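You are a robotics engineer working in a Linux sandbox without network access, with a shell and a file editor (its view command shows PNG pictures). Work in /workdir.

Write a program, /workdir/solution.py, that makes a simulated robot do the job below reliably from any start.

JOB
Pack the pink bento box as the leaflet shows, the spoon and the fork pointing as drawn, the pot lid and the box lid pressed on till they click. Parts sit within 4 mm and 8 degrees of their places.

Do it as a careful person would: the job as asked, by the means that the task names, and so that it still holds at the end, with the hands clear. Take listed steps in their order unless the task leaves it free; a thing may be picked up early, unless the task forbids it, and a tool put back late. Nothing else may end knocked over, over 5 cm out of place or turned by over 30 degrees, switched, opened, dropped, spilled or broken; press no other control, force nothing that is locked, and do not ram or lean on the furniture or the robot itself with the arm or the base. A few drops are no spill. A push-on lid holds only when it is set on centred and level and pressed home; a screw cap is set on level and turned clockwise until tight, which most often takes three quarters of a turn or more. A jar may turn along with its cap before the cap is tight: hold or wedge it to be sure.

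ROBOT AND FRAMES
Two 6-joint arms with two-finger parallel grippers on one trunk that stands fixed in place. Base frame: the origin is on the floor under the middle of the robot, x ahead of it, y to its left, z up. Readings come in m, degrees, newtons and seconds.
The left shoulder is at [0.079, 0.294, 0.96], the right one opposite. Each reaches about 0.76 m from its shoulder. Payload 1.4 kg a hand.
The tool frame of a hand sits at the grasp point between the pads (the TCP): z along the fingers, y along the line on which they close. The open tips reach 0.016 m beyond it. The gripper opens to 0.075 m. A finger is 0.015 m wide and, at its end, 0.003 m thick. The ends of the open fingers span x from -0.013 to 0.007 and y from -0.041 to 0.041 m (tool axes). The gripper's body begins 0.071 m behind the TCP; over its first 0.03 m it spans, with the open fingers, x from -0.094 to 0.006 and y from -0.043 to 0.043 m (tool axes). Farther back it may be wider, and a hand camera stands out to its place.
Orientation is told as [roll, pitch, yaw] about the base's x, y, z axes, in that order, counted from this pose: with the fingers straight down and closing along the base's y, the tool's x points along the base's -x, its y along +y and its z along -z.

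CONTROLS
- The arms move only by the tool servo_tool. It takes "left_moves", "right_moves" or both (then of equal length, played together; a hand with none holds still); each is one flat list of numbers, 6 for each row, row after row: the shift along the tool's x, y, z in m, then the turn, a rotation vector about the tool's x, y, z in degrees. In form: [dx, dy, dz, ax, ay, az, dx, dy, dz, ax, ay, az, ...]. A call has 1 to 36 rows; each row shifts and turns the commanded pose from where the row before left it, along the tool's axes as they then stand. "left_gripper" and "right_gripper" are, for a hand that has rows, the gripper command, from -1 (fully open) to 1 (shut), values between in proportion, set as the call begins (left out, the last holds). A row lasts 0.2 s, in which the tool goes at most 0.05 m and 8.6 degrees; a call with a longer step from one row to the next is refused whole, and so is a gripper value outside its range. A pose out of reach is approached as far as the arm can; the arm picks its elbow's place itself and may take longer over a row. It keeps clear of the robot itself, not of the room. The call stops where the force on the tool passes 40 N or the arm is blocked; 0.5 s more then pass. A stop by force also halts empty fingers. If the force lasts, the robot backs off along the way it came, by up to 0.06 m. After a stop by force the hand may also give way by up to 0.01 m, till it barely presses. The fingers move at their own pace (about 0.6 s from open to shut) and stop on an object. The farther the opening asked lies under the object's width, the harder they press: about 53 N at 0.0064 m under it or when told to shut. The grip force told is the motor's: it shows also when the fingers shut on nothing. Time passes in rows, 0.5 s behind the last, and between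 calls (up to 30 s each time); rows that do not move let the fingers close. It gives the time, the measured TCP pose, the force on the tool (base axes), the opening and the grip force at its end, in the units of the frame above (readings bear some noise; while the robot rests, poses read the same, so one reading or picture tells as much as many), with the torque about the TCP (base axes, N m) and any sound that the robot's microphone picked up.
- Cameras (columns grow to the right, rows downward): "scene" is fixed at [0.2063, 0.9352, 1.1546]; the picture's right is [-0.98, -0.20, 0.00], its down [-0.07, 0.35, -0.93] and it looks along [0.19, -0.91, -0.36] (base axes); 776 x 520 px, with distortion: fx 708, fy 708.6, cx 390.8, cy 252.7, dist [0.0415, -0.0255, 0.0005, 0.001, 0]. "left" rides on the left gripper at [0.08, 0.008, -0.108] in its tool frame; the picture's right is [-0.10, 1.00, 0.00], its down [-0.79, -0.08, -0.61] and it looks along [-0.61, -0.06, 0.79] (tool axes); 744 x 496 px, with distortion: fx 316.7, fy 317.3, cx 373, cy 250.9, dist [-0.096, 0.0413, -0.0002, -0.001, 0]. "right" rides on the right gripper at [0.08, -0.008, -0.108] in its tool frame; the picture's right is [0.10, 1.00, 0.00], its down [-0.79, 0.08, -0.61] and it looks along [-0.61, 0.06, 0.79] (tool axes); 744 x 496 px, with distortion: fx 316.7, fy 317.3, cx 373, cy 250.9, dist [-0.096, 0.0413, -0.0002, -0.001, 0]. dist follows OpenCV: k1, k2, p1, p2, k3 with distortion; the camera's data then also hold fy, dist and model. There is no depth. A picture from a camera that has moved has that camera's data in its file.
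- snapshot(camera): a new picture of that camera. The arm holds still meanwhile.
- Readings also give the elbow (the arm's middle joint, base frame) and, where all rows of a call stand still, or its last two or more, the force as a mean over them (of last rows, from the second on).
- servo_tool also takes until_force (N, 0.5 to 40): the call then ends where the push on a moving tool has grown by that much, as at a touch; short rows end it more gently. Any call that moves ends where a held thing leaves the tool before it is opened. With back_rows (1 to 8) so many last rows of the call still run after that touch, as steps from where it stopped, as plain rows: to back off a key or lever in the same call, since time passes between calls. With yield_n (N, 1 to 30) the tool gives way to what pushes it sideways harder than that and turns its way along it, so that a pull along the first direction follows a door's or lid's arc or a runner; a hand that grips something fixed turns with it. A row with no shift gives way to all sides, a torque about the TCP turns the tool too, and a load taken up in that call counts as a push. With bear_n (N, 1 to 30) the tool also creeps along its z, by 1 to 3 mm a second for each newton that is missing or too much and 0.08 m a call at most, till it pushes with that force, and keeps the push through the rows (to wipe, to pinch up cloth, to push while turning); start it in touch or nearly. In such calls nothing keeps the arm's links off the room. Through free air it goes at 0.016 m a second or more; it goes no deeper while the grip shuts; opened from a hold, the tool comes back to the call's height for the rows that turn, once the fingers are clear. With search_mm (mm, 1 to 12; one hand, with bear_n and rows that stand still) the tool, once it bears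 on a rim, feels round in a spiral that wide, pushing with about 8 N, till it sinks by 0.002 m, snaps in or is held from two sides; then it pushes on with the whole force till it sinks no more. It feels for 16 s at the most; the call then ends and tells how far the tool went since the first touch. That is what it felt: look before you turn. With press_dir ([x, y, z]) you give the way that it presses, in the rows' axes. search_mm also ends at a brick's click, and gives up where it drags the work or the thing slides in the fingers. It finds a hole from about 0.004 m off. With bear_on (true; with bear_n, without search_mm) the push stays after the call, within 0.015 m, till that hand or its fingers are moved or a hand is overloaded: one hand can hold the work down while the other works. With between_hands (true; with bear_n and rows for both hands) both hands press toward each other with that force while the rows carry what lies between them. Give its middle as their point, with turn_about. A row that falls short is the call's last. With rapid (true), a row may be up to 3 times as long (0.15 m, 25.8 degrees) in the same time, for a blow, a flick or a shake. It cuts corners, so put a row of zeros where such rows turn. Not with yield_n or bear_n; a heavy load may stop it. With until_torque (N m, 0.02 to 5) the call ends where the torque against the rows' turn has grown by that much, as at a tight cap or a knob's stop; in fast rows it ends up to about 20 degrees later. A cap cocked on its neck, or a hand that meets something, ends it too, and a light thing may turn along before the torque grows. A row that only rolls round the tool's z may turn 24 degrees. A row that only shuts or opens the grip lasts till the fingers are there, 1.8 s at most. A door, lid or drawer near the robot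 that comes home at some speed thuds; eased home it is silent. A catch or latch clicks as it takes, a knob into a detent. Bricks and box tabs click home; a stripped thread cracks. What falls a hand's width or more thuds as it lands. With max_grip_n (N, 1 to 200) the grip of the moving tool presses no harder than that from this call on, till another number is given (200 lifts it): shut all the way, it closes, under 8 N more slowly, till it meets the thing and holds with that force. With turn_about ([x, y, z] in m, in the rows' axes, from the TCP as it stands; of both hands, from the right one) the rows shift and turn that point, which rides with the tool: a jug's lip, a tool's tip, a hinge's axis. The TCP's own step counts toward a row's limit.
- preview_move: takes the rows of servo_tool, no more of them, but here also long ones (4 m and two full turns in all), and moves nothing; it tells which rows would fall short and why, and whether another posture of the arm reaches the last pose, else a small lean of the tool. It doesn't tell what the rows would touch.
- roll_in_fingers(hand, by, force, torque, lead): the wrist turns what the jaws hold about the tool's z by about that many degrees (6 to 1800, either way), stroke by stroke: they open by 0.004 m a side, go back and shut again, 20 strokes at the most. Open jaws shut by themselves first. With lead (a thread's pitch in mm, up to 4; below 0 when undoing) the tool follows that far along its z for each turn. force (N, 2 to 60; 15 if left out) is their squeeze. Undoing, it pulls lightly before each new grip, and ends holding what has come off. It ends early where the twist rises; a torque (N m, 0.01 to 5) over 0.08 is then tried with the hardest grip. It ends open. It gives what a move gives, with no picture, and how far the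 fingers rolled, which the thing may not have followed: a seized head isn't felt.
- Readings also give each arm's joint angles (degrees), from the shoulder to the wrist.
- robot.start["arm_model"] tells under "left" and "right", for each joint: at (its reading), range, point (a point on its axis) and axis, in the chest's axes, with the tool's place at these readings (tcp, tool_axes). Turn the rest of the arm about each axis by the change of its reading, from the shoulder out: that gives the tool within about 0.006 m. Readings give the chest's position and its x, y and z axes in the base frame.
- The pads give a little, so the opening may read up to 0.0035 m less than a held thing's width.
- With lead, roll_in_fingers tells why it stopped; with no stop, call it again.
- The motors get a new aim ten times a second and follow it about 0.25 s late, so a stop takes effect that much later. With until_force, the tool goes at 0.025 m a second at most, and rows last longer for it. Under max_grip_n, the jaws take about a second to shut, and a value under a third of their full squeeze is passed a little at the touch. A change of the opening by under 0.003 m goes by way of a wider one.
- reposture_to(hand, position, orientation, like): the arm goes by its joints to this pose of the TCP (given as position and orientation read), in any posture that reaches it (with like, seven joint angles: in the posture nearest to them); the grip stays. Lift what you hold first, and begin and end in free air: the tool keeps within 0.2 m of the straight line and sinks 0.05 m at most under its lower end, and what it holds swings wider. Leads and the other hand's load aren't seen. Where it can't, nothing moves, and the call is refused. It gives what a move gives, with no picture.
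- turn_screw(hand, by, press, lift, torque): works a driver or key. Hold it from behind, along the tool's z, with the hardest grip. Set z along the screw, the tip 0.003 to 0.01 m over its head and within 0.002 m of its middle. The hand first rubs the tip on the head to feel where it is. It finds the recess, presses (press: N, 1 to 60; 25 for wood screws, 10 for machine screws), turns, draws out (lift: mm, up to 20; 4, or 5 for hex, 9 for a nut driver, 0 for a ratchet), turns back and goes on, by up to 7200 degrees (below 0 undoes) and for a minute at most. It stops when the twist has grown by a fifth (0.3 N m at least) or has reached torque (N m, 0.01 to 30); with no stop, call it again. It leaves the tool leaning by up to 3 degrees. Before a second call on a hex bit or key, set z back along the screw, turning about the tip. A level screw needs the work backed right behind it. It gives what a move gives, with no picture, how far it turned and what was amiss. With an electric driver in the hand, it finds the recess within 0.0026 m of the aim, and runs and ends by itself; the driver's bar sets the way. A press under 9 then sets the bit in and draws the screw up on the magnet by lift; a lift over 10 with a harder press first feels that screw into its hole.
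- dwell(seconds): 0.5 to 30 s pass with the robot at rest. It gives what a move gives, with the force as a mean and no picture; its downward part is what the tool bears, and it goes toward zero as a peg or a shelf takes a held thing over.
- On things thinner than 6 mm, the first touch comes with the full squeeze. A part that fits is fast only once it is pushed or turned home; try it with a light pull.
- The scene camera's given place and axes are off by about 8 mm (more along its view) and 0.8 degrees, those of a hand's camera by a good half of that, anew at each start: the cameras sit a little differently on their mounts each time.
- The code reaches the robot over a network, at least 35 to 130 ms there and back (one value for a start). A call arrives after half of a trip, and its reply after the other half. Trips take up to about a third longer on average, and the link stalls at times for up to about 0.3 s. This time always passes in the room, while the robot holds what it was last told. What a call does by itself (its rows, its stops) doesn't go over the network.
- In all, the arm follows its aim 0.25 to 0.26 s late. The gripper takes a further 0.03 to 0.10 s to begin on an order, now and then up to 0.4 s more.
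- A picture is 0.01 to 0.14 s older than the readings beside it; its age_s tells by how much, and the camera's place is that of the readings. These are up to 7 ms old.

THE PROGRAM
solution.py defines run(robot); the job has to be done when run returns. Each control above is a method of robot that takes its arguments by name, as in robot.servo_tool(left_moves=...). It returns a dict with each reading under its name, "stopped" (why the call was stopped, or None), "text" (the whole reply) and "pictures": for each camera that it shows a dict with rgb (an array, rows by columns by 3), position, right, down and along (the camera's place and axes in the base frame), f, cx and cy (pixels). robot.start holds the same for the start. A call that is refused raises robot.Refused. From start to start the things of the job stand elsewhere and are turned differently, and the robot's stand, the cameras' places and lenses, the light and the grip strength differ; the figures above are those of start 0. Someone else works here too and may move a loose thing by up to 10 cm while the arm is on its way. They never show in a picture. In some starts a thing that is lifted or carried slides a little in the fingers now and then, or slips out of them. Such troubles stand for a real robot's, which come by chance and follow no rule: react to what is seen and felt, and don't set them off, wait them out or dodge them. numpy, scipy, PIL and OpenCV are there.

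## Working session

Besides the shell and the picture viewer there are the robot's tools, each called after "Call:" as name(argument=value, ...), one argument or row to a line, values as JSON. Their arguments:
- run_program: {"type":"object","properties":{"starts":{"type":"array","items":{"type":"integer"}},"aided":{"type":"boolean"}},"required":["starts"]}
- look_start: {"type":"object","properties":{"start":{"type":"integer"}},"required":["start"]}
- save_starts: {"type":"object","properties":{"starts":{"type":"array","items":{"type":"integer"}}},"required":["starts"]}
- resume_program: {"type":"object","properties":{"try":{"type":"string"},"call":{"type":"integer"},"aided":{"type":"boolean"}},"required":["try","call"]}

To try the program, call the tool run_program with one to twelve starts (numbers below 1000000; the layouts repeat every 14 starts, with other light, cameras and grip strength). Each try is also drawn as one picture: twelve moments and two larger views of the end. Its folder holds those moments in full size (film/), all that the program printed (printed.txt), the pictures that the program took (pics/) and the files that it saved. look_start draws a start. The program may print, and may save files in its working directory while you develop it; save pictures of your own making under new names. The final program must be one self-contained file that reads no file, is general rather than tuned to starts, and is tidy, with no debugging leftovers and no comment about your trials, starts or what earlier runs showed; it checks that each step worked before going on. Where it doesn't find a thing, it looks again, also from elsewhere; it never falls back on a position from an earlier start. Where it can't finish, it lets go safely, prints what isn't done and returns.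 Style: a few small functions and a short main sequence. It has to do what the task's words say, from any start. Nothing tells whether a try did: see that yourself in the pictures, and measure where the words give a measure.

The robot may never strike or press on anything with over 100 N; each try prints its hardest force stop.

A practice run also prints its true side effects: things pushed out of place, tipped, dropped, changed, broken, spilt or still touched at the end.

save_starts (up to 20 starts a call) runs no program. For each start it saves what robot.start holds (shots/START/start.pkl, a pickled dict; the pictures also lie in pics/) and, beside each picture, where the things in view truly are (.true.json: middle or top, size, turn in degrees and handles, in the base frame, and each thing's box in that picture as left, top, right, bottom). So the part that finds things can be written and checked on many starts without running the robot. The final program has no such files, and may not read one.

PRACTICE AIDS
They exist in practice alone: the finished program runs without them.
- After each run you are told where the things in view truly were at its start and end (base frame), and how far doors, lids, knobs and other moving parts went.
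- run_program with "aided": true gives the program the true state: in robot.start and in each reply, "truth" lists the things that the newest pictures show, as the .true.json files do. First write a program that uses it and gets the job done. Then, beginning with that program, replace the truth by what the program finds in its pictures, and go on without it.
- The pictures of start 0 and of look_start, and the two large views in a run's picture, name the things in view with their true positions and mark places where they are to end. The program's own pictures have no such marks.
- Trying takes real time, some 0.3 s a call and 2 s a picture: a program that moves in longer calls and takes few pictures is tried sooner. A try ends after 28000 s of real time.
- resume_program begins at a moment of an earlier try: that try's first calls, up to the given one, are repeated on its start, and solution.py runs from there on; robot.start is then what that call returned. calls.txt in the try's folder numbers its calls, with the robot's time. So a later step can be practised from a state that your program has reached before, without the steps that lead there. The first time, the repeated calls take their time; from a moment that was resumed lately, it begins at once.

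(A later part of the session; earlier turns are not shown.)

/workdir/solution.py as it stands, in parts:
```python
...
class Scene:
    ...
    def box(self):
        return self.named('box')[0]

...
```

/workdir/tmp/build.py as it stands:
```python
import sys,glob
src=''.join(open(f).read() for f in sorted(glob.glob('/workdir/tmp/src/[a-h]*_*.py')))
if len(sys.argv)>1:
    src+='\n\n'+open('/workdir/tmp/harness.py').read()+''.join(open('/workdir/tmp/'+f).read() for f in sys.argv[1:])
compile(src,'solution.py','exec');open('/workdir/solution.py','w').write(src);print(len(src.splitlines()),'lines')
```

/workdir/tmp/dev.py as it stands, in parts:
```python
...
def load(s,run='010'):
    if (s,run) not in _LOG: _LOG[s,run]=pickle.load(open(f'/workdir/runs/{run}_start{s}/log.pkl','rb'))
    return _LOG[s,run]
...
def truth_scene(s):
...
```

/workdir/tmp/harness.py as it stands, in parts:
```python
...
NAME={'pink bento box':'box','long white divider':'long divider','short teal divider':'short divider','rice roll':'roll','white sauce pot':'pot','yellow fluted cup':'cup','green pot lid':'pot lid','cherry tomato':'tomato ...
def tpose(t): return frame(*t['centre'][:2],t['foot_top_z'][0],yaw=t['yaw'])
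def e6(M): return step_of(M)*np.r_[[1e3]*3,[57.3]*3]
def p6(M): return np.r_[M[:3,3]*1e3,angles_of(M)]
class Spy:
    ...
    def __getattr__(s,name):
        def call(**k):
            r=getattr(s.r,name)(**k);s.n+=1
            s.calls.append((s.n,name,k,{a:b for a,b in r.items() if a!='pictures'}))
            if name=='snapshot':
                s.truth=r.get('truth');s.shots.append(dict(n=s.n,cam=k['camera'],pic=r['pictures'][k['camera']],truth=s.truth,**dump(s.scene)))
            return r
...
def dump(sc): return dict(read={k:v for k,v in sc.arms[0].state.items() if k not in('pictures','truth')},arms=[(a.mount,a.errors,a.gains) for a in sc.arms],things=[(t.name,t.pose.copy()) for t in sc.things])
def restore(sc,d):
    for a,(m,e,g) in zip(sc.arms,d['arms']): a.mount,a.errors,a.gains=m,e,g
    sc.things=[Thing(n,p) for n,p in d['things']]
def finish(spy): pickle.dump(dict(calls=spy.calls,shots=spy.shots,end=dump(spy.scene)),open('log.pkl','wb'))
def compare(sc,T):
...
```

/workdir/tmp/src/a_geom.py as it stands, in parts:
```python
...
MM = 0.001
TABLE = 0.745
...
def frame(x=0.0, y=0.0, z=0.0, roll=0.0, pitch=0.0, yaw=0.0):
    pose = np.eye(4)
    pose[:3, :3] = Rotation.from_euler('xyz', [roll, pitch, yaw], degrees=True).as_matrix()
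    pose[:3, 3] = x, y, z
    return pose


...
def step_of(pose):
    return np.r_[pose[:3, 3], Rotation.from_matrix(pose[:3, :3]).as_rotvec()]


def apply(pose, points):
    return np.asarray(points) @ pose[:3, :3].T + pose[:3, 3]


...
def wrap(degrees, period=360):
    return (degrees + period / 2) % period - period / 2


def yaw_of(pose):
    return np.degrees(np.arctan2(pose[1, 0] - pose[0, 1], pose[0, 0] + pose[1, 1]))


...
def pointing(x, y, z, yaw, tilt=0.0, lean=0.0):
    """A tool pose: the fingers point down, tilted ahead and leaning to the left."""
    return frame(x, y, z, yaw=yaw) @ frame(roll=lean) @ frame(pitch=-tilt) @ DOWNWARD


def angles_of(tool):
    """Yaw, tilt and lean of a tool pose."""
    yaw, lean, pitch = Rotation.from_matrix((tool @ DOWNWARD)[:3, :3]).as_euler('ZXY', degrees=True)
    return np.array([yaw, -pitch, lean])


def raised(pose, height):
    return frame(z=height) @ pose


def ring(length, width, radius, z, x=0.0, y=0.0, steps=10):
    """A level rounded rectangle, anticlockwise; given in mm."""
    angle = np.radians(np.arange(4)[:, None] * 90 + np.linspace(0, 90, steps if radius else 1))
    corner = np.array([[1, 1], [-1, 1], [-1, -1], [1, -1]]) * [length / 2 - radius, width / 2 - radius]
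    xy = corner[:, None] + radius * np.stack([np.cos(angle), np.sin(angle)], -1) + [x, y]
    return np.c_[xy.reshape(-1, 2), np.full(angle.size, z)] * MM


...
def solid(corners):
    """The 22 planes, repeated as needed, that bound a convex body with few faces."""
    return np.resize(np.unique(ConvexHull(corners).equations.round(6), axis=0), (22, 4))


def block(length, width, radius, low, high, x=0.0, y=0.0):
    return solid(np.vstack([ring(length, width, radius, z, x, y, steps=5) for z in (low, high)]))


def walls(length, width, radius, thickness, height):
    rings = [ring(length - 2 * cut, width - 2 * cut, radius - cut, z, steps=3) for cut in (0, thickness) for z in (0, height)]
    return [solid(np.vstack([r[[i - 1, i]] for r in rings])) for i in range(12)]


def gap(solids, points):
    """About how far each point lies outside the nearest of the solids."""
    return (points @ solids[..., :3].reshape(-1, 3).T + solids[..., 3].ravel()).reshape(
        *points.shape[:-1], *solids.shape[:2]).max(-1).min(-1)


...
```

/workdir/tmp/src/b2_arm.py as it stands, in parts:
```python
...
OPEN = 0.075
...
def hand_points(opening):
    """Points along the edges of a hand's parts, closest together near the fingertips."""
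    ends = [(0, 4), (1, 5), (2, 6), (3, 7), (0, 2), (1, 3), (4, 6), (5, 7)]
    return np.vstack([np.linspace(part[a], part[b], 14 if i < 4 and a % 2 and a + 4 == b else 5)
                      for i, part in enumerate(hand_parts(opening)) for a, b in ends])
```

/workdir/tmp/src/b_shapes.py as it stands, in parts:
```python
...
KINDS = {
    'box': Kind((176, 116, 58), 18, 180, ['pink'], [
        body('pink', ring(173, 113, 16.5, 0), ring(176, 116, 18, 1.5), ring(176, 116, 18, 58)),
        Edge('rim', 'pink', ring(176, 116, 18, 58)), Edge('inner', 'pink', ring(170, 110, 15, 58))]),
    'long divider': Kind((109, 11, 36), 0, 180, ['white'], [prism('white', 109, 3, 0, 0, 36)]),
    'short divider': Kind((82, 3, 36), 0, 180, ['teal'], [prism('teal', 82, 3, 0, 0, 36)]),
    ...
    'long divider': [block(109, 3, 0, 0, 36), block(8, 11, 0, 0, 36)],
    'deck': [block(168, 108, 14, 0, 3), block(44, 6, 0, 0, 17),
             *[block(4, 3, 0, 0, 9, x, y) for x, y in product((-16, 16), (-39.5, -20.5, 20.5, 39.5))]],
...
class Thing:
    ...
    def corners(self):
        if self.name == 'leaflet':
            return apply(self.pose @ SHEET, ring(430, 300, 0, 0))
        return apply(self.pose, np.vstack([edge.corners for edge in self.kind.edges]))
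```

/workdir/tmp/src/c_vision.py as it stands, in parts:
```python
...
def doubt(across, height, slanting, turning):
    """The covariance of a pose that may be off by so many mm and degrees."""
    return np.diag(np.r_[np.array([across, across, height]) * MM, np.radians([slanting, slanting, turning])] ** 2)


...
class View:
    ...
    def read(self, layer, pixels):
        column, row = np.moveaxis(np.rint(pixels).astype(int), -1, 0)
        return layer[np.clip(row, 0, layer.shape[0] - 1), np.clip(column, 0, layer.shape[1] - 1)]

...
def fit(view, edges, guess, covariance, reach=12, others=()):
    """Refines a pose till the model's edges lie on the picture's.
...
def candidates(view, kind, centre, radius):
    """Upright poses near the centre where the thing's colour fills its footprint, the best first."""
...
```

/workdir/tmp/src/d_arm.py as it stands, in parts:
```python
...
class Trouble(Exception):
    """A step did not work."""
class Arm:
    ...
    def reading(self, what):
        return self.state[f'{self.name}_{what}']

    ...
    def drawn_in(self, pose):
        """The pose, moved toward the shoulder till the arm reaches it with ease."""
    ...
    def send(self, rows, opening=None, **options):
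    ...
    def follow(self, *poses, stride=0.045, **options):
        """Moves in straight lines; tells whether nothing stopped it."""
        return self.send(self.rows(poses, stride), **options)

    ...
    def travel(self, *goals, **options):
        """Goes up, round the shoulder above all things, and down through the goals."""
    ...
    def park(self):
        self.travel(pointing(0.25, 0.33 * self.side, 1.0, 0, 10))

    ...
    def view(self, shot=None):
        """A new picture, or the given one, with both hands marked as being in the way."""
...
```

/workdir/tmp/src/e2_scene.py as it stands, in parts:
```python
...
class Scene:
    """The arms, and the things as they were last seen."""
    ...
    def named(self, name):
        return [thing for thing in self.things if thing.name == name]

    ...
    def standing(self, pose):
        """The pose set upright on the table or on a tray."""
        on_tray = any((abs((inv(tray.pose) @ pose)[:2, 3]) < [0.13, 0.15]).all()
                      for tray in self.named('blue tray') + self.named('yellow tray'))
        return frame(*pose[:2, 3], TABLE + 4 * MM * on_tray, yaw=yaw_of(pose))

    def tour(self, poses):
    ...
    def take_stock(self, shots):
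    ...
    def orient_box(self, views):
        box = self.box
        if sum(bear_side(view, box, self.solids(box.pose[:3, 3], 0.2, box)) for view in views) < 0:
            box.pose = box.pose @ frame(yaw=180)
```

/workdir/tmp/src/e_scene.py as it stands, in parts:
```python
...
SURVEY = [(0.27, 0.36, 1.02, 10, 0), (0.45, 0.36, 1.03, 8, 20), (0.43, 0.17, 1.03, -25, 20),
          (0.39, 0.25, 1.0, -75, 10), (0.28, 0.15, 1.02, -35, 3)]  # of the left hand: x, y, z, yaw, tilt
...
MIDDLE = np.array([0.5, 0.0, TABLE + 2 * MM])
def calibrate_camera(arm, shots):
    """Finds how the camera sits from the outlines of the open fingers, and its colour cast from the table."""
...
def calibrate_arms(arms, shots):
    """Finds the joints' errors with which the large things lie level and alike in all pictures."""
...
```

```bash
cd /workdir/tmp; cat > src/f_plan.py <<'E'


# ---------------------------------------------------------------- planning

HOVER = 0.06
# How a thing is held: width in mm, grip in N, how far the closing fingers may twist and tip it,
# and spots for the fingertips in its frame (x, y, z in mm, heading)
Hold = namedtuple('Hold', 'width force twist tip spots')
HOLDS = {
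    'box': Hold(3, 40, 0, 0, [(0, 56.5, 43, 0), (0, -56.5, 43, 0), (86.5, 0, 43, 90), (-86.5, 0, 43, 90)]),
    'long divider': Hold(3, 40, 50, 7, [(18, 0, 22, 0), (-18, 0, 22, 0)]),
    'short divider': Hold(3, 40, 30, 7, [(0, 0, 22, 0)]),
    'roll': Hold(34, 10, 0, 0, [(0, 0, 16, 0)]),
    'pot': Hold(32, 15, 0, 0, [(0, 0, 8, 0)]),
    'cup': Hold(43, 10, 0, 0, [(0, 0, 11, 0)]),
    'pot lid': Hold(34, 20, 0, 0, [(0, 0, 4, 0)]),
    'tomato': Hold(27, 8, 0, 0, [(0, 0, 6, 0)]),
    'deck': Hold(6, 40, 0, 7, [(0, 0, 5, 0)]),
    'fork': Hold(14, 25, 30, 7, [(0, 0, 2.5, 0)]),
    'spoon': Hold(14, 25, 30, 7, [(0, 0, 2.5, 0)]),
    'lid': Hold(16, 40, 10, 7, [(0, 0, 14.5, 0)]),
}
# A way to hold a thing that is at a given pose: the tool goes to pose @ turn @ grasp
Way = namedtuple('Way', 'cost arm grasp turn opening')
Move = namedtuple('Move', 'cost pick place')


def cost_of(option):
    return option.cost


def grasps(name):
    """Tool poses in the thing's frame, each with its spot and its cost."""
    for (x, y, z, heading), back, tilt in product(HOLDS[name].spots, (0, 180), range(0, 61, 5)):
        if KINDS[name].period or not back:
            spot = frame(x * MM, y * MM, (z + 4 * np.cos(np.radians(tilt)) + 6.8 * np.sin(np.radians(tilt))) * MM)
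            yield spot @ pointing(0, 0, 0, heading + back, tilt) @ frame(z=-0.012), spot, ((tilt - 18) / 25) ** 2


def turns(name, picking):
    """The turns of a thing that do no harm, each with its cost and the hand's opening, the cheapest first."""
    hold, period = HOLDS[name], KINDS[name].period
    if picking and period:
        angles = product(range(-hold.twist, hold.twist + 1, 10), {0, hold.tip, -hold.tip})
        options = [(4 * (yaw / (hold.twist + 1)) ** 2 + abs(yaw) / 10 + abs(roll) / 4, frame(roll=roll, yaw=yaw), abs(yaw) * 0.6)
                   for yaw, roll in angles]
    else:
        options = [(0, frame(yaw=yaw), 0) for yaw in range(0, 360, 360 if name == 'box' else period or 10)]
    margins = ((0, 22), (2, 8)) if picking else ((0, 4),)
    return sorted(((cost + extra, turn, min((hold.width + wider + margin) * MM, OPEN))
                   for (cost, turn, wider), (extra, margin) in product(options, margins)), key=lambda item: item[0])


def strain(arm, tool, points, solids):
    """How awkward a tool pose is, being near the joints' limits or near other things."""
    slack = arm.slack(tool)
    if slack < 2 or arm.slack(raised(tool, HOVER)) < 0:
        return np.inf
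    hand = apply(tool, points)
    room = min(gap(solids, hand).min(), hand[points[:, 2] < -0.04, 2].min() - TABLE - 4 * MM) / MM
    return (max(20 - slack, 0) / 9) ** 2 + 2 / slack + (max(8 - room, 0) / 4) ** 2 + 3 * max(-room, 0)


def ways(scene, thing, pose, picking):
    """For each arm and grasp, the best way to pick the thing up from the pose, or to set it down there."""
    solids, options, result = scene.solids(pose[:3, 3], 0.2, thing), turns(thing.name, picking), []
    for arm, (grasp, spot, cost) in product(scene.arms, grasps(thing.name)):
        best = Way(np.inf, arm, grasp, None, None)
        for extra, turn, opening in options:
            if cost + extra + 0.05 >= best.cost:
                break
            turn = spot @ turn @ inv(spot) if picking else turn
            total = cost + extra + strain(arm, pose @ turn @ grasp, hand_points(opening), solids)
            best = min(best, Way(total, arm, grasp, turn, opening), key=cost_of)
        result.append(best)
    return result


def best_move(picks, places):
    return min((Move(pick.cost + place.cost, pick, place) for pick, place in zip(picks, places)), key=cost_of)


def free_pose(scene, thing, yaws, wanted):
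    """An upright pose on the table or on a tray, with room about it, near the wanted place and the first yaw."""
    step = 5 * MM
    grid = np.stack(np.meshgrid(np.arange(0.18, 0.7, step), np.arange(-0.55, 0.55, step), [TABLE + 9 * MM]), -1)[:, :, 0]
    table = ConvexHull(np.vstack([other.corners()[:, :2] for other in scene.things if other.name != 'leaflet'])).equations
    room = np.minimum(np.array([gap(scene.solids(MIDDLE, 1, thing), row) for row in grid[:, None].reshape(10, -1, 3)]).reshape(
        grid.shape[:2]), 0.02 - (grid[..., :2] @ table[:, :2].T + table[:, 2]).max(2)).astype('f4')
    costs = []
    for yaw in yaws:
        shape = np.zeros((51, 51), 'u1')
        cells = apply(frame(yaw=yaw), ring(*thing.kind.size[:2], thing.kind.corner, 0))[:, :2] / step + 25
        cv2.fillConvexPoly(shape, np.rint(cells).astype('i4'), 1)
        least = cv2.erode(room, shape, borderValue=0)
        costs.append(norm(grid[..., :2] - wanted, axis=2) + abs(yaw - yaws[0]) * MM - 3 * np.minimum(least, 0.035) + (least < 6 * MM))
    turn, row, column = np.unravel_index(np.argmin(costs), np.shape(costs))
    return scene.standing(frame(*grid[row, column], yaw=yaws[turn]))


def plan(scene, thing, goal):
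    """The move to the goal, or to a stop on the way where the thing can be taken anew; and that stop."""
    picks, places = ways(scene, thing, thing.pose, True), ways(scene, thing, goal, False)
    best, stop = best_move(picks, places), None
    total = best.cost
    for y, yaw in product((0.15, -0.15, 0), range(0, thing.kind.period or 1, 45)):
        if total > min(picks, key=cost_of).cost + min(places, key=cost_of).cost + 5:
            pose = free_pose(scene, thing, [yaw], (0.41, y))
            first = best_move(picks, ways(scene, thing, pose, False))
            if first.cost + 4 < total:
                cost = first.cost + best_move(ways(scene, thing, pose, True), places).cost + 4
                if cost < total:
                    best, stop, total = first, pose, cost
    return best, stop
E
python - <<'E'
p='/workdir/tmp/src/b_shapes.py';s=open(p).read()
s=s.replace("    'deck': [block(168","    'cup': walls(44, 44, 22, 2, 22),\n    'deck': [block(168");open(p,'w').write(s)
p='/workdir/tmp/src/a_geom.py';s=open(p).read()
s=s.replace("""    rings = [ring(length - 2 * cut, width - 2 * cut, radius - cut, z, steps=3) for cut in (0, thickness) for z in (0, height)]
    return [solid(np.vstack([r[[i - 1, i]] for r in rings])) for i in range(12)]""","""    rings = [ring(length - 2 * cut, width - 2 * cut, radius - cut, z, steps=3) for cut in (0, thickness) for z in (0, height)]
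    return [solid(np.vstack([r[[i - 1, i]] for r in rings])) for i in range(12) if norm(rings[0][i] - rings[0][i - 1]) > MM]""");open(p,'w').write(s)
E
cat > t2.py <<'E'
from dev import *
PL=[('long divider',frame(z=.003,yaw=90)),('short divider',frame(.0433,0,.003))]+[('roll',frame(x*MM,y*MM,.005)) for x in(-22.4,-63.4) for y in(27.4,-27.4)]+[('pot',frame(.0433,.0283,.004)),('cup',frame(.0433,-.0283,.004)),('pot lid',frame(.0433,.0283,.018)),('tomato',frame(.0433,-.0283,.012)),('deck',frame(z=.039)),('fork',frame(0,-.03,.042)),('spoon',frame(0,.03,.042)),('lid',frame(z=.05))]
def d(sc,th,pose,w):
    if w.turn is None: return 'none'
    tool=pose@w.turn@w.grasp;hand=apply(tool,hand_points(w.opening))
    return f"{w.cost:4.1f} {angles_of(tool).round().astype(int)} tw{yaw_of(w.turn) if th.kind.period else 0:.0f} sl{w.arm.slack(tool):.0f} rm{gap(sc.solids(pose[:3,3],.2,th),hand).min()*1e3:.0f}"
for s in map(int,sys.argv[1:]):
    sc=truth_scene(s);t0=T0=time.time();box=sc.box
    P=free_pose(sc,box,[180,165,195,150,210],(.43,0));print('layout',s,'box to',P[:2,3],round(yaw_of(P)),round(time.time()-t0))
    done=[]
    for name,pl in [('box',None)]+PL:
        th=[t for t in sc.named(name) if t not in done][0];goal=P if pl is None else box.pose@pl
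        for k in range(3):
            t0=time.time();m,stop=plan(sc,th,goal);g=goal if stop is None else stop
            if m.cost>4.5 or stop is not None or k: print(f"  {name} {m.pick.arm.name[0]} | {d(sc,th,th.pose,m.pick)} | {d(sc,th,g,m.place)} | {'' if stop is None else (stop[:2,3],round(yaw_of(stop)))} {time.time()-t0:.0f}s",flush=True)
            th.pose=g
            if stop is None: break
        done.append(th)
    print('  total',round(time.time()-T0))
E
export OMP_NUM_THREADS=1 OPENBLAS_NUM_THREADS=1; timeout 570 python t2.py 0 1 2 3 4 5 6 > a.txt 2>&1 & timeout 570 python t2.py 7 8 9 10 11 12 13 > b.txt 2>&1; wait; cat a.txt b.txt
```

```text
layout 0 box to [ 0.48 -0.03] 180 0
  pot lid l |  5.1 [ 0 45  0] tw0 sl18 rm0 |  2.8 [-90  45   0] tw0 sl50 rm3 |  4s
  tomato l |  0.1 [-4 25  0] tw0 sl64 rm33 |  7.0 [30 25  0] tw0 sl41 rm-1 |  5s
  total 34
layout 1 box to [0.49 0.04] 180 0
  box l |  0.0 [-52  20   0] tw0 sl51 rm59 |  0.1 [ 0 20  0] tw0 sl40 rm49 | (array([0.46, 0.08]), 90) 3s
  box l |  0.1 [-90  20   0] tw0 sl29 rm73 |  0.0 [ 0 20  0] tw0 sl51 rm88 |  1s
  long divider l |  5.3 [46 40 -7] tw-20 sl19 rm12 |  2.0 [-90  40   0] tw0 sl48 rm4 |  2s
  tomato l |  0.1 [-56  25   0] tw0 sl50 rm60 |  7.0 [30 25  0] tw0 sl50 rm-1 |  2s
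  total 28
layout 2 box to [ 0.45 -0.04] 180 0
  tomato l |  0.1 [-19  25   0] tw0 sl49 rm21 |  7.0 [30 25  0] tw0 sl38 rm-1 |  3s
  total 25
layout 3 box to [ 0.46 -0.04] 180 0
  long divider l |  7.9 [-69  50   7] tw30 sl18 rm8 |  1.7 [-90  50   0] tw0 sl45 rm15 |  2s
  tomato r |  0.1 [-35  25   0] tw0 sl44 rm12 |  7.0 [30 25  0] tw0 sl70 rm-1 |  6s
  fork r |  5.4 [21 35  0] tw0 sl14 rm2 |  2.4 [ 0 35  0] tw0 sl63 rm3 |  1s
  total 29
layout 4 box to [0.48 0.01] 180 0
  long divider l | 11.1 [47 50  0] tw-50 sl17 rm5 |  1.7 [-90  50   0] tw180 sl41 rm15 |  3s
  tomato l |  0.5 [-9 30  0] tw0 sl19 rm7 |  7.1 [30 30  0] tw0 sl44 rm-1 |  4s
  fork r |  3.3 [-10  30   0] tw0 sl56 rm4 |  0.3 [90 30  0] tw0 sl26 rm7 | (array([0.43, 0.14]), 90) 7s
  fork l |  0.0 [-90  20   0] tw0 sl46 rm24 |  1.9 [ 0 20  0] tw0 sl47 rm2 |  2s
  total 42
layout 5 box to [ 0.43 -0.03] 180 0
  short divider l |  6.5 [-70  35   7] tw20 sl14 rm15 |  0.5 [ 0 35  0] tw180 sl58 rm9 |  1s
  cup l |  1.2 [-5 45  0] tw0 sl26 rm10 |  1.2 [ 0 45  0] tw0 sl41 rm23 | (array([0.44, 0.12]), 0) 7s
  cup r |  0.1 [50 25  0] tw0 sl30 rm21 |  1.3 [100  25   0] tw0 sl54 rm4 |  2s
  tomato l |  1.3 [-3 45  0] tw0 sl18 rm17 |  9.3 [10 45  0] tw0 sl46 rm-1 |  4s
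  total 35
layout 6 box to [ 0.47 -0.04] 180 0
  tomato l |  0.1 [-14  25   0] tw0 sl41 rm8 |  7.0 [30 25  0] tw0 sl40 rm-1 |  3s
  spoon r |  2.6 [-8 25  0] tw-10 sl39 rm4 |  0.1 [90 25  0] tw0 sl41 rm22 | (array([ 0.33, -0.11]), 90) 11s
  spoon l |  0.1 [-90  25   0] tw0 sl56 rm9 |  2.1 [ 0 25  0] tw0 sl23 rm2 |  1s
  total 39
layout 7 box to [ 0.53 -0.05] 180 0
  roll l |  0.1 [62 20  0] tw0 sl41 rm22 |  0.0 [ 0 20  0] tw0 sl55 rm25 | (array([0.41, 0.16]), 0) 3s
  roll r |  0.3 [50 25  0] tw0 sl17 rm20 |  4.0 [-10  25   0] tw0 sl35 rm0 |  1s
  roll l |  0.5 [-48  35   0] tw0 sl57 rm9 |  5.0 [10 35  0] tw0 sl21 rm-0 |  1s
  roll l |  0.8 [-36  40   0] tw0 sl57 rm10 |  4.2 [-30  40   0] tw0 sl11 rm2 |  1s
  roll l |  0.1 [-44  20   0] tw0 sl42 rm24 |  0.0 [ 0 20  0] tw0 sl55 rm25 | (array([0.41, 0.16]), 0) 3s
  roll r |  0.5 [40 35  0] tw0 sl41 rm18 |  2.8 [20 35  0] tw0 sl32 rm2 |  1s
  cup l |  1.3 [-3 45  0] tw0 sl23 rm13 |  1.2 [ 0 45  0] tw0 sl50 rm35 | (array([ 0.38, -0.01]), 0) 8s
  cup r |  0.1 [ 0 25  0] tw0 sl65 rm30 |  1.3 [100  25   0] tw0 sl36 rm4 |  3s
  tomato l |  0.1 [-76  25   0] tw0 sl41 rm52 |  7.1 [30 25  0] tw0 sl20 rm-1 |  3s
  total 38
layout 8 box to [ 0.43 -0.03] 180 0
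  tomato r |  0.1 [75 25  0] tw0 sl57 rm8 |  7.0 [60 25  0] tw0 sl67 rm-1 |  4s
  fork r |  1.9 [-81  15   0] tw0 sl19 rm3 |  0.1 [90 15  0] tw0 sl29 rm27 | (array([ 0.39, -0.26]), 90) 10s
  fork r |  0.2 [-90  10   0] tw0 sl19 rm20 |  2.1 [ 0 10  0] tw0 sl32 rm2 |  1s
  total 40
layout 9 box to [ 0.5  -0.05] 180 0
  box r |  0.1 [16 20  0] tw0 sl23 rm51 |  0.0 [90 20  0] tw0 sl49 rm44 | (array([ 0.47, -0.07]), 90) 3s
  box r |  0.1 [ 0 20  0] tw0 sl33 rm30 |  0.0 [90 20  0] tw0 sl49 rm45 |  1s
  roll l |  0.5 [-51  35   0] tw0 sl41 rm15 |  5.0 [-10  35   0] tw0 sl22 rm-0 |  2s
  roll r |  0.3 [49 30  0] tw0 sl28 rm15 |  4.3 [10 30  0] tw0 sl48 rm0 |  2s
  roll l |  1.3 [ 5 45  0] tw0 sl19 rm18 |  1.2 [-40  45   0] tw0 sl56 rm8 | (array([ 0.41, -0.16]), 0) 10s
  roll r |  0.5 [60 35  0] tw0 sl43 rm17 |  2.8 [20 35  0] tw0 sl44 rm2 |  2s
  tomato l |  0.1 [83 25  0] tw0 sl37 rm28 |  7.0 [30 25  0] tw0 sl29 rm-1 |  4s
  total 41
layout 10 box to [ 0.5 -0. ] 180 0
  tomato l |  0.1 [-18  25   0] tw0 sl32 rm11 |  7.0 [30 25  0] tw0 sl43 rm-1 |  3s
  total 26
layout 11 box to [0.45 0.  ] 180 0
  tomato l |  0.1 [-69  25   0] tw0 sl49 rm59 |  7.0 [30 25  0] tw0 sl42 rm-1 |  3s
  total 28
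layout 12 box to [0.43 0.  ] 180 0
  pot l | 115.2 [ 1 60  0] tw0 sl15 rm-1 | 89.6 [-10  60   0] tw0 sl45 rm-1 |  8s
  tomato l |  0.1 [-82  25   0] tw0 sl42 rm56 |  7.0 [30 25  0] tw0 sl40 rm-1 |  4s
  total 35
layout 13 box to [ 0.43 -0.  ] 180 0
  tomato l |  0.2 [35 20  0] tw0 sl22 rm6 |  7.2 [30 20  0] tw0 sl41 rm-1 |  5s
  spoon r |  0.1 [ 1 20  0] tw0 sl31 rm9 |  0.0 [45 20  0] tw0 sl61 rm12 | (array([0.32, 0.09]), 45) 20s
  spoon l |  0.3 [-135   15    0] tw0 sl17 rm8 |  2.0 [ 0 15  0] tw0 sl34 rm2 |  1s
  total 56
```

```bash
cd /workdir/tmp; cat > src/g_skills.py <<'E'


# ---------------------------------------------------------------- picking up

STILL = np.zeros(6)


def settle(arm, goal, across=1 * MM, height=1.5 * MM, lever=0.02):
    """Repeats a move through free air till the soft joints have brought the tool there."""
    for _ in range(6):
        miss = (arm.pose - goal)[:3, 3]
        if norm(miss[:2]) < across and abs(miss[2]) < height and norm(step_of(inv(goal) @ arm.pose)[3:]) * lever < across:
            break
        arm.follow(goal)


def refit(scene, view, thing, covariance, guess=None):
    guess = thing.pose if guess is None else guess
    return fit(view, thing.kind.edges, guess, covariance, 12, [scene.solids(guess[:3, 3], 0.15, thing)])


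def spot(scene, view, thing):
    """Finds a loose thing where it was last seen, or round about."""
    guesses = [thing.pose, thing.pose @ frame(yaw=180)] if thing.kind.period == 360 else [thing.pose]
    best = max((refit(scene, view, thing, doubt(8, 2, 0.7, 6), guess) for guess in guesses), key=quality)
    if best.score < 0.7 or best.seen < 0.3:
        twins = [other.pose[:3, 3] for other in scene.named(thing.name) if other is not thing]
        for guess in islice(candidates(view, thing.kind, thing.pose[:3, 3], 0.14), 3 + len(twins)):
            if all(norm(guess[:3, 3] - twin) > 0.02 for twin in twins):
                best = max(best, refit(scene, view, thing, doubt(8, 2, 0.7, 6), guess), key=quality)
    return best


def like(pose, earlier, period):
    """Of the poses in which a thing looks the same, the one turned least from the earlier one."""
    turn = wrap(yaw_of(earlier) - yaw_of(pose))
    return pose @ frame(yaw=period * round(turn / period) if period else turn)


def pick(scene, thing, way):
    """Grips the thing and lifts it; gives its pose in the tool's frame."""
    arm, hold = way.arm, HOLDS[thing.name]
    grasp = way.turn @ way.grasp
    arm.travel(raised(thing.pose @ grasp, HOVER), opening=way.opening)
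    found = spot(scene, arm.view(), thing)
    if found.score < 0.55 or found.seen < 0.25:
        raise Trouble(f'the {thing.name} is not in sight')
    before, thing.pose = thing.pose, like(found.pose, thing.pose, thing.kind.period)
    if norm(step_of(inv(before) @ thing.pose) / [0.02, 0.02, 1, 1, 1, 0.3]) > 1:
        raise Trouble(f'the {thing.name} lies elsewhere')
    arm.follow(raised(thing.pose @ grasp, 0.03), raised(thing.pose @ grasp, 0.004))
    found = refit(scene, arm.view(), thing, doubt(3, 1.5, 0.5, 2))
    if found.score > 0.55:
        thing.pose = like(found.pose, thing.pose, thing.kind.period)
    settle(arm, thing.pose @ grasp, 1.5 * MM)
    held = inv(arm.pose) @ thing.pose @ way.turn
    arm.send([STILL] * 2, 0, max_grip_n=hold.force)
    arm.follow(raised(arm.pose, HOVER), stride=0.015)
    return held


def measure(scene, view, arm, thing, held):
    """How the thing truly sits in the hand."""
    thing.pose = arm.pose @ held
    found = refit(scene, view, thing, doubt(3, 3, 3, 3 if thing.kind.period else 0.01))
    thing.pose = found.pose
    return inv(arm.pose) @ found.pose


def press(arm, force, rows=3, **options):
    """Goes straight down till the tool bears on something with this force."""
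    arm.send([STILL] * rows, bear_n=force, press_dir=(-arm.pose[2, :3]).tolist(), **options)


def release(arm, way):
    arm.send([STILL] * 2, way.opening)
    arm.follow(raised(arm.pose, HOVER), stride=0.015)


def view_from_above(arm, point):
    arm.travel(arm.drawn_in(pointing(*point[:2], TABLE + 0.135, np.degrees(np.arctan2(*(point - arm.base)[1::-1])), 5)),
               opening=OPEN)
    return arm.view()
E
cat >> harness.py <<'E'
import glob
def tr(name,near=None):
    c=[t for t in SPY.truth or [] if NAME.get(t['name'])==name]
    if not c: return None
    return min(c,key=lambda t:norm(np.array(t['centre'][:2])-(near[:2,3] if near is not None else 0)))
def rel(name,near=None):
    t,b=tr(name,near),tr('box')
    if not t or not b: return '?'
    M=inv(tpose(b))@tpose(t);return f"{M[:3,3]*1e3} yaw {yaw_of(M):.0f} tilt {t['tilt']}"
def terr(th):
    t=tr(th.name,th.pose)
    if not t: return '?'
    return f"{e6(inv(like(tpose(t),th.pose,th.kind.period))@th.pose)} tilt {t['tilt']}"
def cp(tag,**extra):
    d=dump(SPY.scene);d['extra']=extra;d['n']=SPY.last;pickle.dump(d,open(f'cp_{SPY.last}.pkl','wb'));print(f'== {tag} call {SPY.last} t={d["read"]["time"]:.0f}')
def begin(robot):
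    global SPY
    cv2.setNumThreads(1)
    SPY=Spy(robot);sc=SPY.scene=Scene(SPY)
    if robot.start['time']>0:
        for f in sorted(glob.glob('/workdir/runs/*/cp_*.pkl'),reverse=True)[:3000]:
            d=pickle.load(open(f,'rb'))
            if abs(d['read']['time']-robot.start['time'])<3 and all(norm(np.array(d['read'][k])-robot.start[k])<.002 for k in('left_position','right_position')):
                restore(sc,d);SPY.n=SPY.last=d['n'];print('resumed',f,d['read']['time'],robot.start['time']);return sc,d['extra']
        raise SystemExit('no checkpoint')
    return sc,None
_refit=refit
def refit(scene,view,thing,covariance,guess=None):
    f=_refit(scene,view,thing,covariance,guess);g=thing.pose if guess is None else guess
    print(f"   [{SPY.n}] fit {thing.name} {f.score:.2f}/{f.seen:.2f} moved {e6(inv(g)@f.pose)} true {terr(Thing(thing.name,f.pose))}")
    SPY.shots[-1].setdefault('fits',[]).append((thing.name,g,f,dump(scene)['things']));return f
def st(a,goal=None):
    print(f"   [{SPY.n}]",(a.pose-goal)[:3,3]*1e3 if goal is not None else p6(a.pose),e6(inv(goal)@a.pose)[3:] if goal is not None else '',np.array(a.reading('contact_force')),f"w {a.opening*1e3:.1f} f {a.reading('gripper_force')}",a.state['stopped'] or '',*[l for l in a.state['text'].split('\n') if not l.startswith(('time','left_','right_','chest')) and l.strip()])
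E
sed -i "s/r=getattr(s.r,name)(\*\*k);s.n+=1/r=getattr(s.r,name)(**k);s.n+=1\n            if name!='snapshot': s.last=s.n/" harness.py
cat > x3.py <<'E'
def run(robot):
    sc,ex=begin(robot)
    try:
        shots=sc.tour(SURVEY)
        for a in sc.arms: calibrate_camera(a,[x for x in shots if x.arm is a])
        for _ in range(2): calibrate_arms(sc.arms,shots)
        views=sc.take_stock(shots);sc.orient_box(views);compare(sc,[t for s in SPY.shots for t in s['truth']]);cp('survey')
        box=sc.box;P=free_pose(sc,box,[180,165,195],(.43,0));m,stop=plan(sc,box,P);a=m.pick.arm
        held=pick(sc,box,m.pick);st(a)
        goal=P@m.place.turn
        a.travel(raised(goal@inv(held),.03));held=measure(sc,a.view(),a,box,held)
        g=goal@inv(held);settle(a,raised(g,.01),2*MM,2*MM);st(a,g)
        press(a,2);st(a,g)
        release(a,m.place);box.pose=goal;st(a,g);a.park();cp('box')
        a=sc.arms[0];f=refit(sc,view_from_above(a,box.pose[:3,3]),box,doubt(8,2,.7,5));box.pose=f.pose
        th=sc.named('long divider')[0];place=frame(z=.003,yaw=90);m,stop=plan(sc,th,box.pose@place);a=m.pick.arm
        held=pick(sc,th,m.pick);st(a);place=place@m.place.turn
        tool=lambda off:box.pose@place@off@inv(held)
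        a.travel(tool(frame(z=.07)));cp('hover',held=held,place=place,way=m.place._replace(arm=None))
        v=a.view();held=measure(sc,v,a,th,held);box.pose=refit(sc,v,box,doubt(5,2,.7,3)).pose
        g=tool(frame(z=.062,yaw=17));a.follow(g);settle(a,g);st(a,g)
        g=tool(frame(z=.042,yaw=17));a.follow(g,stride=.01);st(a,g);settle(a,g);st(a,g)
        g=tool(frame(z=.042));a.follow(tool(frame(z=.042,yaw=8)),g);st(a,g)
        v=a.view();held=measure(sc,v,a,th,held);box.pose=refit(sc,v,box,doubt(2,1,.5,2)).pose;print(rel(th.name),e6(inv(box.pose@place)@th.pose))
        g=tool(frame(z=.040));settle(a,g,.7*MM,lever=.05);st(a,g)
        g=tool(frame());press(a,2);st(a,g);a.view();print(rel(th.name));press(a,6);st(a,g);a.view();print(rel(th.name))
        release(a,m.place);th.pose=box.pose@place
        v=view_from_above(a,box.pose[:3,3]);box.pose=refit(sc,v,box,doubt(5,2,.7,3)).pose;print(rel(th.name));refit(sc,v,th,doubt(2,3,2,2),box.pose@place);th.pose=box.pose@place;cp('long')
    finally: finish(SPY)
E
python build.py x3.py
```

```text
1030 lines
```

Call:
run_program(
  starts=[14],
  aided=true,
)

```text
start 14: the program crashed; ended at 123 s after 59 calls; force stops 0; side effects: bento long is still touched; picture: runs/013_start14/film.png
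truly, at the start (base frame, m): pink bento box middle [0.475, -0.067, 0.774], turned 86.0 degrees; long white divider middle [0.444, 0.418, 0.763], turned -107.0 degrees; short teal divider middle [0.586, 0.117, 0.767], turned -90.0 degrees; rice roll middle [0.534, 0.285, 0.763], turned -167.0 degrees; rice roll middle [0.342, 0.009, 0.759], turned -5.0 degrees; rice roll middle [0.458, 0.294, 0.763], turned 10.0 degrees; rice roll middle [0.364, 0.384, 0.759], turned -59.0 degrees; yellow fluted cup middle [0.601, -0.126, 0.756], turned 22.0 degrees; cherry tomato middle [0.506, 0.129, 0.761], turned -4.0 degrees; white sauce pot middle [0.638, 0.232, 0.755], turned 172.0 degrees; cream cutlery deck middle [0.398, -0.317, 0.757], turned -90.0 degrees; blue baby spoon middle [0.344, -0.1, 0.751], turned -99.0 degrees; orange baby fork middle [0.544, -0.443, 0.755], turned -180.0 degrees; green pot lid middle [0.628, -0.002, 0.753], turned 130.0 degrees; teal bento lid middle [0.544, -0.317, 0.762], turned -90.0 degrees; blue tray middle [0.471, 0.185, 0.752], turned -90.0 degrees
truly, at the end (base frame, m): pink bento box middle [0.482, -0.027, 0.774], turned -179.0 degrees; long white divider middle [0.488, -0.02, 0.851], turned 91.0 degrees; short teal divider middle [0.586, 0.117, 0.767], turned -90.0 degrees; rice roll middle [0.534, 0.285, 0.763], turned -167.0 degrees; rice roll middle [0.342, 0.009, 0.759], turned -5.0 degrees; rice roll middle [0.458, 0.294, 0.763], turned 10.0 degrees; rice roll middle [0.364, 0.384, 0.759], turned -59.0 degrees; yellow fluted cup middle [0.601, -0.126, 0.756], turned 22.0 degrees; cherry tomato middle [0.506, 0.129, 0.761], turned -4.0 degrees; white sauce pot middle [0.638, 0.232, 0.755], turned 172.0 degrees; cream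 cutlery deck middle [0.398, -0.317, 0.757], turned -90.0 degrees; blue baby spoon middle [0.344, -0.1, 0.751], turned -99.0 degrees; orange baby fork middle [0.544, -0.443, 0.755], turned -180.0 degrees; green pot lid middle [0.628, -0.002, 0.753], turned 130.0 degrees; teal bento lid middle [0.544, -0.317, 0.762], turned -90.0 degrees; blue tray middle [0.471, 0.185, 0.752], turned -90.0 degrees
 the tool's z of: [70.0, -160.0]
   [36] fit box 0.84/0.68 moved [ 1.7 -1.   1.1 -0.4 -0.4 -0.2] true [-3.2  0.8  3.4 -0.8  0.4 -0.5] tilt 1
   [40] [0.2 0.9 8.2] [-0.1 -0.1 -0.2] [-1.2 -0.2 -2.2] w 2.6 f 53.1  right joints allow a turn about the tool's z of: [170.0, -70.0]
   [41] [2.  2.2 7.5] [ 0.3 -0.3 -0.3] [-1.1 -1.3 -1. ] w 2.6 f 52.8  right joints allow a turn about the tool's z of: [170.0, -70.0]
   [43] [ 5.9  4.4 59.9] [ 0.8 -0.6 -0.5] [ 0.5  0.8 -0.6] w 7.1 f 0.0  right joints allow a turn about the tool's z of: [170.0, -70.0]
== box call 44 t=96
   [46] fit box 0.69/0.92 moved [-0.9 -3.7  2.3  0.6 -0.3  0.4] true [ 1.1 -0.7  2.3  0.6 -0.3 -0.6] tilt 0
   [48] fit long divider 0.79/1.00 moved [ 4.3 -0.2  0.7 -0.8 -0.1 -0.2] true [ 5.7  2.2  0.7 -0.8 -0.1  0.5] tilt 0
   [50] fit long divider 0.83/1.00 moved [ 0.8  0.1 -0.   0.5  0.  -0.3] true [ 6.5  2.3  0.7 -0.4 -0.1  0.2] tilt 0
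   [58] [435.4 402.6 842.8  73.2  20.1  -0.6]  [ 0.6  0.5 -0.7] w 1.9 f 45.6  left joints allow a turn about the tool's z of: [180.0, -60.0]
Traceback (most recent call last):
  File "solution.py", line 1020, in run
    a.travel(tool(frame(z=.07)));cp('hover',held=held,place=place,way=m.place._replace(arm=None))
                                 ~~^^^^^^^^^^^^^^^^^^^^^^^^^^^^^^^^^^^^^^^^^^^^^^^^^^^^^^^^^^^^^^
  File "solution.py", line 983, in cp
    d=dump(SPY.scene);d['extra']=extra;d['n']=SPY.last;pickle.dump(d,open(f'cp_{SPY.last}.pkl','wb'));print(f'== {tag} call {SPY.last} t={d["read"]["time"]:.0f}')
                                                       ~~~~~~~~~~~^^^^^^^^^^^^^^^^^^^^^^^^^^^^^^^^^^^
_pickle.PicklingError: Can't pickle <class '<run_path>.Way'>: import of module '<run_path>' failed

During handling of the above exception, another exception occurred:

Traceback (most recent call last):
  File "solution.py", line 1030, in run
    finally: finish(SPY)
             ~~~~~~^^^^^
  File "solution.py", line 960, in finish
    def finish(spy): pickle.dump(dict(calls=spy.calls,shots=spy.shots,end=dump(spy.scene)),open('log.pkl','wb'))
                     ~~~~~~~~~~~^^^^^^^^^^^^^^^^^^^^^^^^^^^^^^^^^^^^^^^^^^^^^^^^^^^^^^^^^^^^^^^^^^^^^^^^^^^^^^^^
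_pickle.PicklingError: Can't pickle <class '<run_path>.Fit'>: import of module '<run_path>' failed
```

```bash
cd /workdir/tmp; cat ../runs/013_start14/printed.txt | head -20 | cut -c1-250; sed -n '28,60p' ../runs/013_start14/calls.txt | cut -c1-200; sed -i 's/(thing.name,g,f,dump/(thing.name,g,tuple(f),dump/; s/if not l.startswith((/if not l.startswith(("left joints","right joints",/' harness.py; sed -i 's/way=m.place._replace(arm=None)/way=tuple(m.place._replace(arm=None))/' x3.py
```

```text
18 leaflet ?, blue tray 2/0, yellow tray 5/-1, box 1/0, lid 3/-0, deck 3/-0, roll 2, roll 3, roll 3, roll 4, tomato 1, cup 2, short divider 4/0, pot lid 3, fork 4/0, spoon 3/0, pot 2, long divider 3/1
== survey call 24 t=39
   [26] fit box 0.94/0.67 moved [ 0.3  0.2  2.7  0.1 -0.2 -0.3] true [-0.7  0.7  2.7  0.1 -0.2  0.2] tilt 0
   [28] fit box 0.90/0.75 moved [ 0.4 -1.6 -0.8 -0.1  0.3 -0.1] true [-0.3 -0.9  1.9  0.   0.   0.1] tilt 0
   [34] [474.8  17.  850.3  -3.7  19.2  -1. ]  [ 0.4 -0.2 -2. ] w 2.6 f 53.3  right joints allow a turn about the tool's z of: [70.0, -160.0]
   [36] fit box 0.84/0.68 moved [ 1.7 -1.   1.1 -0.4 -0.4 -0.2] true [-3.2  0.8  3.4 -0.8  0.4 -0.5] tilt 1
   [40] [0.2 0.9 8.2] [-0.1 -0.1 -0.2] [-1.2 -0.2 -2.2] w 2.6 f 53.1  right joints allow a turn about the tool's z of: [170.0, -70.0]
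   [41] [2.  2.2 7.5] [ 0.3 -0.3 -0.3] [-1.1 -1.3 -1. ] w 2.6 f 52.8  right joints allow a turn about the tool's z of: [170.0, -70.0]
   [43] [ 5.9  4.4 59.9] [ 0.8 -0.6 -0.5] [ 0.5  0.8 -0.6] w 7.1 f 0.0  right joints allow a turn about the tool's z of: [170.0, -70.0]
== box call 44 t=96
   [46] fit box 0.69/0.92 moved [-0.9 -3.7  2.3  0.6 -0.3  0.4] true [ 1.1 -0.7  2.3  0.6 -0.3 -0.6] tilt 0
   [48] fit long divider 0.79/1.00 moved [ 4.3 -0.2  0.7 -0.8 -0.1 -0.2] true [ 5.7  2.2  0.7 -0.8 -0.1  0.5] tilt 0
   [50] fit long divider 0.83/1.00 moved [ 0.8  0.1 -0.   0.5  0.  -0.3] true [ 6.5  2.3  0.7 -0.4 -0.1  0.2] tilt 0
   [58] [435.4 402.6 842.8  73.2  20.1  -0.6]  [ 0.6  0.5 -0.7] w 1.9 f 45.6  left joints allow a turn about the tool's z of: [180.0, -60.0]
Traceback (most recent call last):
  File "solution.py", line 1020, in run
    a.travel(tool(frame(z=.07)));cp('hover',held=held,place=place,way=m.place._replace(arm=None))
                                 ~~^^^^^^^^^^^^^^^^^^^^^^^^^^^^^^^^^^^^^^^^^^^^^^^^^^^^^^^^^^^^^^
  File "solution.py", line 983, in cp
    d=dump(SPY.scene);d['extra']=extra;d['n']=SPY.last;pickle.dump(d,open(f'cp_{SPY.last}.pkl','wb'));print(f'== {tag} call {SPY.last} t={d["read"]["time"]:.0f}')
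28 74.5 s snapshot
29 75.5 s servo_tool
30 76.3 s servo_tool
31 77.1 s servo_tool
32 77.9 s servo_tool
33 79.5 s servo_tool
34 81.4 s servo_tool
35 85.2 s servo_tool
36 85.3 s snapshot
37 86.2 s servo_tool
38 87.0 s servo_tool
39 87.8 s servo_tool
40 88.6 s servo_tool
41 89.8 s servo_tool
42 90.8 s servo_tool
43 92.2 s servo_tool
44 96.2 s servo_tool
45 99.8 s servo_tool
46 99.9 s snapshot
47 107.9 s servo_tool
48 107.9 s snapshot
49 109.0 s servo_tool
50 109.1 s snapshot
51 110.0 s servo_tool
52 110.8 s servo_tool
53 111.6 s servo_tool
54 112.4 s servo_tool
55 113.2 s servo_tool
56 114.0 s servo_tool
57 115.8 s servo_tool
58 117.2 s servo_tool
59 123.4 s servo_tool
```

```bash
cd /workdir/tmp; cat > x3.py <<'E'
def run(robot):
    sc,ex=begin(robot)
    try:
        box=sc.box
        a=sc.arms[0];f=refit(sc,view_from_above(a,box.pose[:3,3]),box,doubt(8,2,.7,5));box.pose=f.pose
        th=sc.named('long divider')[0];place=frame(z=.003,yaw=90);m,stop=plan(sc,th,box.pose@place);a=m.pick.arm
        held=pick(sc,th,m.pick);st(a);place=place@m.place.turn
        tool=lambda off:box.pose@place@off@inv(held)
        a.travel(tool(frame(z=.07)));cp('hover',held=held,place=place,way=tuple(m.place._replace(arm=None)))
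        v=a.view();held=measure(sc,v,a,th,held);box.pose=refit(sc,v,box,doubt(5,2,.7,3)).pose;print(rel(th.name),e6(inv(box.pose)@th.pose))
        g=tool(frame(z=.062,yaw=17));a.follow(g);settle(a,g);st(a,g)
        g=tool(frame(z=.042,yaw=17));a.follow(g,stride=.01);st(a,g);settle(a,g);st(a,g)
        g=tool(frame(z=.042));a.follow(tool(frame(z=.042,yaw=8)),g);st(a,g)
        v=a.view();held=measure(sc,v,a,th,held);box.pose=refit(sc,v,box,doubt(2,1,.5,2)).pose;print(rel(th.name),e6(inv(box.pose)@th.pose))
        g=tool(frame(z=.040));settle(a,g,.7*MM,lever=.05);st(a,g)
        g=tool(frame());press(a,3,10);st(a,g);a.view();print(rel(th.name));press(a,6,10);st(a,g);a.view();print(rel(th.name))
        release(a,m.place);th.pose=box.pose@place
        v=view_from_above(a,box.pose[:3,3]);box.pose=refit(sc,v,box,doubt(5,2,.7,3)).pose;print(rel(th.name));refit(sc,v,th,doubt(2,3,2,2),box.pose@place);th.pose=box.pose@place;cp('long')
    finally: finish(SPY)
E
python build.py x3.py
```

```text
1020 lines
```

Call:
resume_program(
  try="013_start14",
  call=44,
  aided=true,
)

```text
start 14: the program crashed; ended at 96 s after 0 calls; force stops 0; side effects: none; picture: runs/014_start14/film.png
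truly, at the start (base frame, m): pink bento box middle [0.475, -0.067, 0.774], turned 86.0 degrees; long white divider middle [0.444, 0.418, 0.763], turned -107.0 degrees; short teal divider middle [0.586, 0.117, 0.767], turned -90.0 degrees; rice roll middle [0.534, 0.285, 0.763], turned -167.0 degrees; rice roll middle [0.342, 0.009, 0.759], turned -5.0 degrees; rice roll middle [0.458, 0.294, 0.763], turned 10.0 degrees; rice roll middle [0.364, 0.384, 0.759], turned -59.0 degrees; yellow fluted cup middle [0.601, -0.126, 0.756], turned 22.0 degrees; cherry tomato middle [0.506, 0.129, 0.761], turned -4.0 degrees; white sauce pot middle [0.638, 0.232, 0.755], turned 172.0 degrees; cream cutlery deck middle [0.398, -0.317, 0.757], turned -90.0 degrees; blue baby spoon middle [0.344, -0.1, 0.751], turned -99.0 degrees; orange baby fork middle [0.544, -0.443, 0.755], turned -180.0 degrees; green pot lid middle [0.628, -0.002, 0.753], turned 130.0 degrees; teal bento lid middle [0.544, -0.317, 0.762], turned -90.0 degrees; blue tray middle [0.471, 0.185, 0.752], turned -90.0 degrees
truly, at the end (base frame, m): pink bento box middle [0.482, -0.027, 0.774], turned -179.0 degrees; long white divider middle [0.444, 0.418, 0.763], turned -107.0 degrees; short teal divider middle [0.586, 0.117, 0.767], turned -90.0 degrees; rice roll middle [0.534, 0.285, 0.763], turned -167.0 degrees; rice roll middle [0.342, 0.009, 0.759], turned -5.0 degrees; rice roll middle [0.458, 0.294, 0.763], turned 10.0 degrees; rice roll middle [0.364, 0.384, 0.759], turned -59.0 degrees; yellow fluted cup middle [0.601, -0.126, 0.756], turned 22.0 degrees; cherry tomato middle [0.506, 0.129, 0.761], turned -4.0 degrees; white sauce pot middle [0.638, 0.232, 0.755], turned 172.0 degrees; cream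 cutlery deck middle [0.398, -0.317, 0.757], turned -90.0 degrees; blue baby spoon middle [0.344, -0.1, 0.751], turned -99.0 degrees; orange baby fork middle [0.544, -0.443, 0.755], turned -180.0 degrees; green pot lid middle [0.628, -0.002, 0.753], turned 130.0 degrees; teal bento lid middle [0.544, -0.317, 0.762], turned -90.0 degrees; yellow tray middle [0.471, -0.345, 0.751], turned -90.0 degrees
Traceback (most recent call last):
  File "solution.py", line 1003, in run
    sc,ex=begin(robot)
          ~~~~~^^^^^^^
  File "solution.py", line 990, in begin
    d=pickle.load(open(f,'rb'))
EOFError: Ran out of input
```

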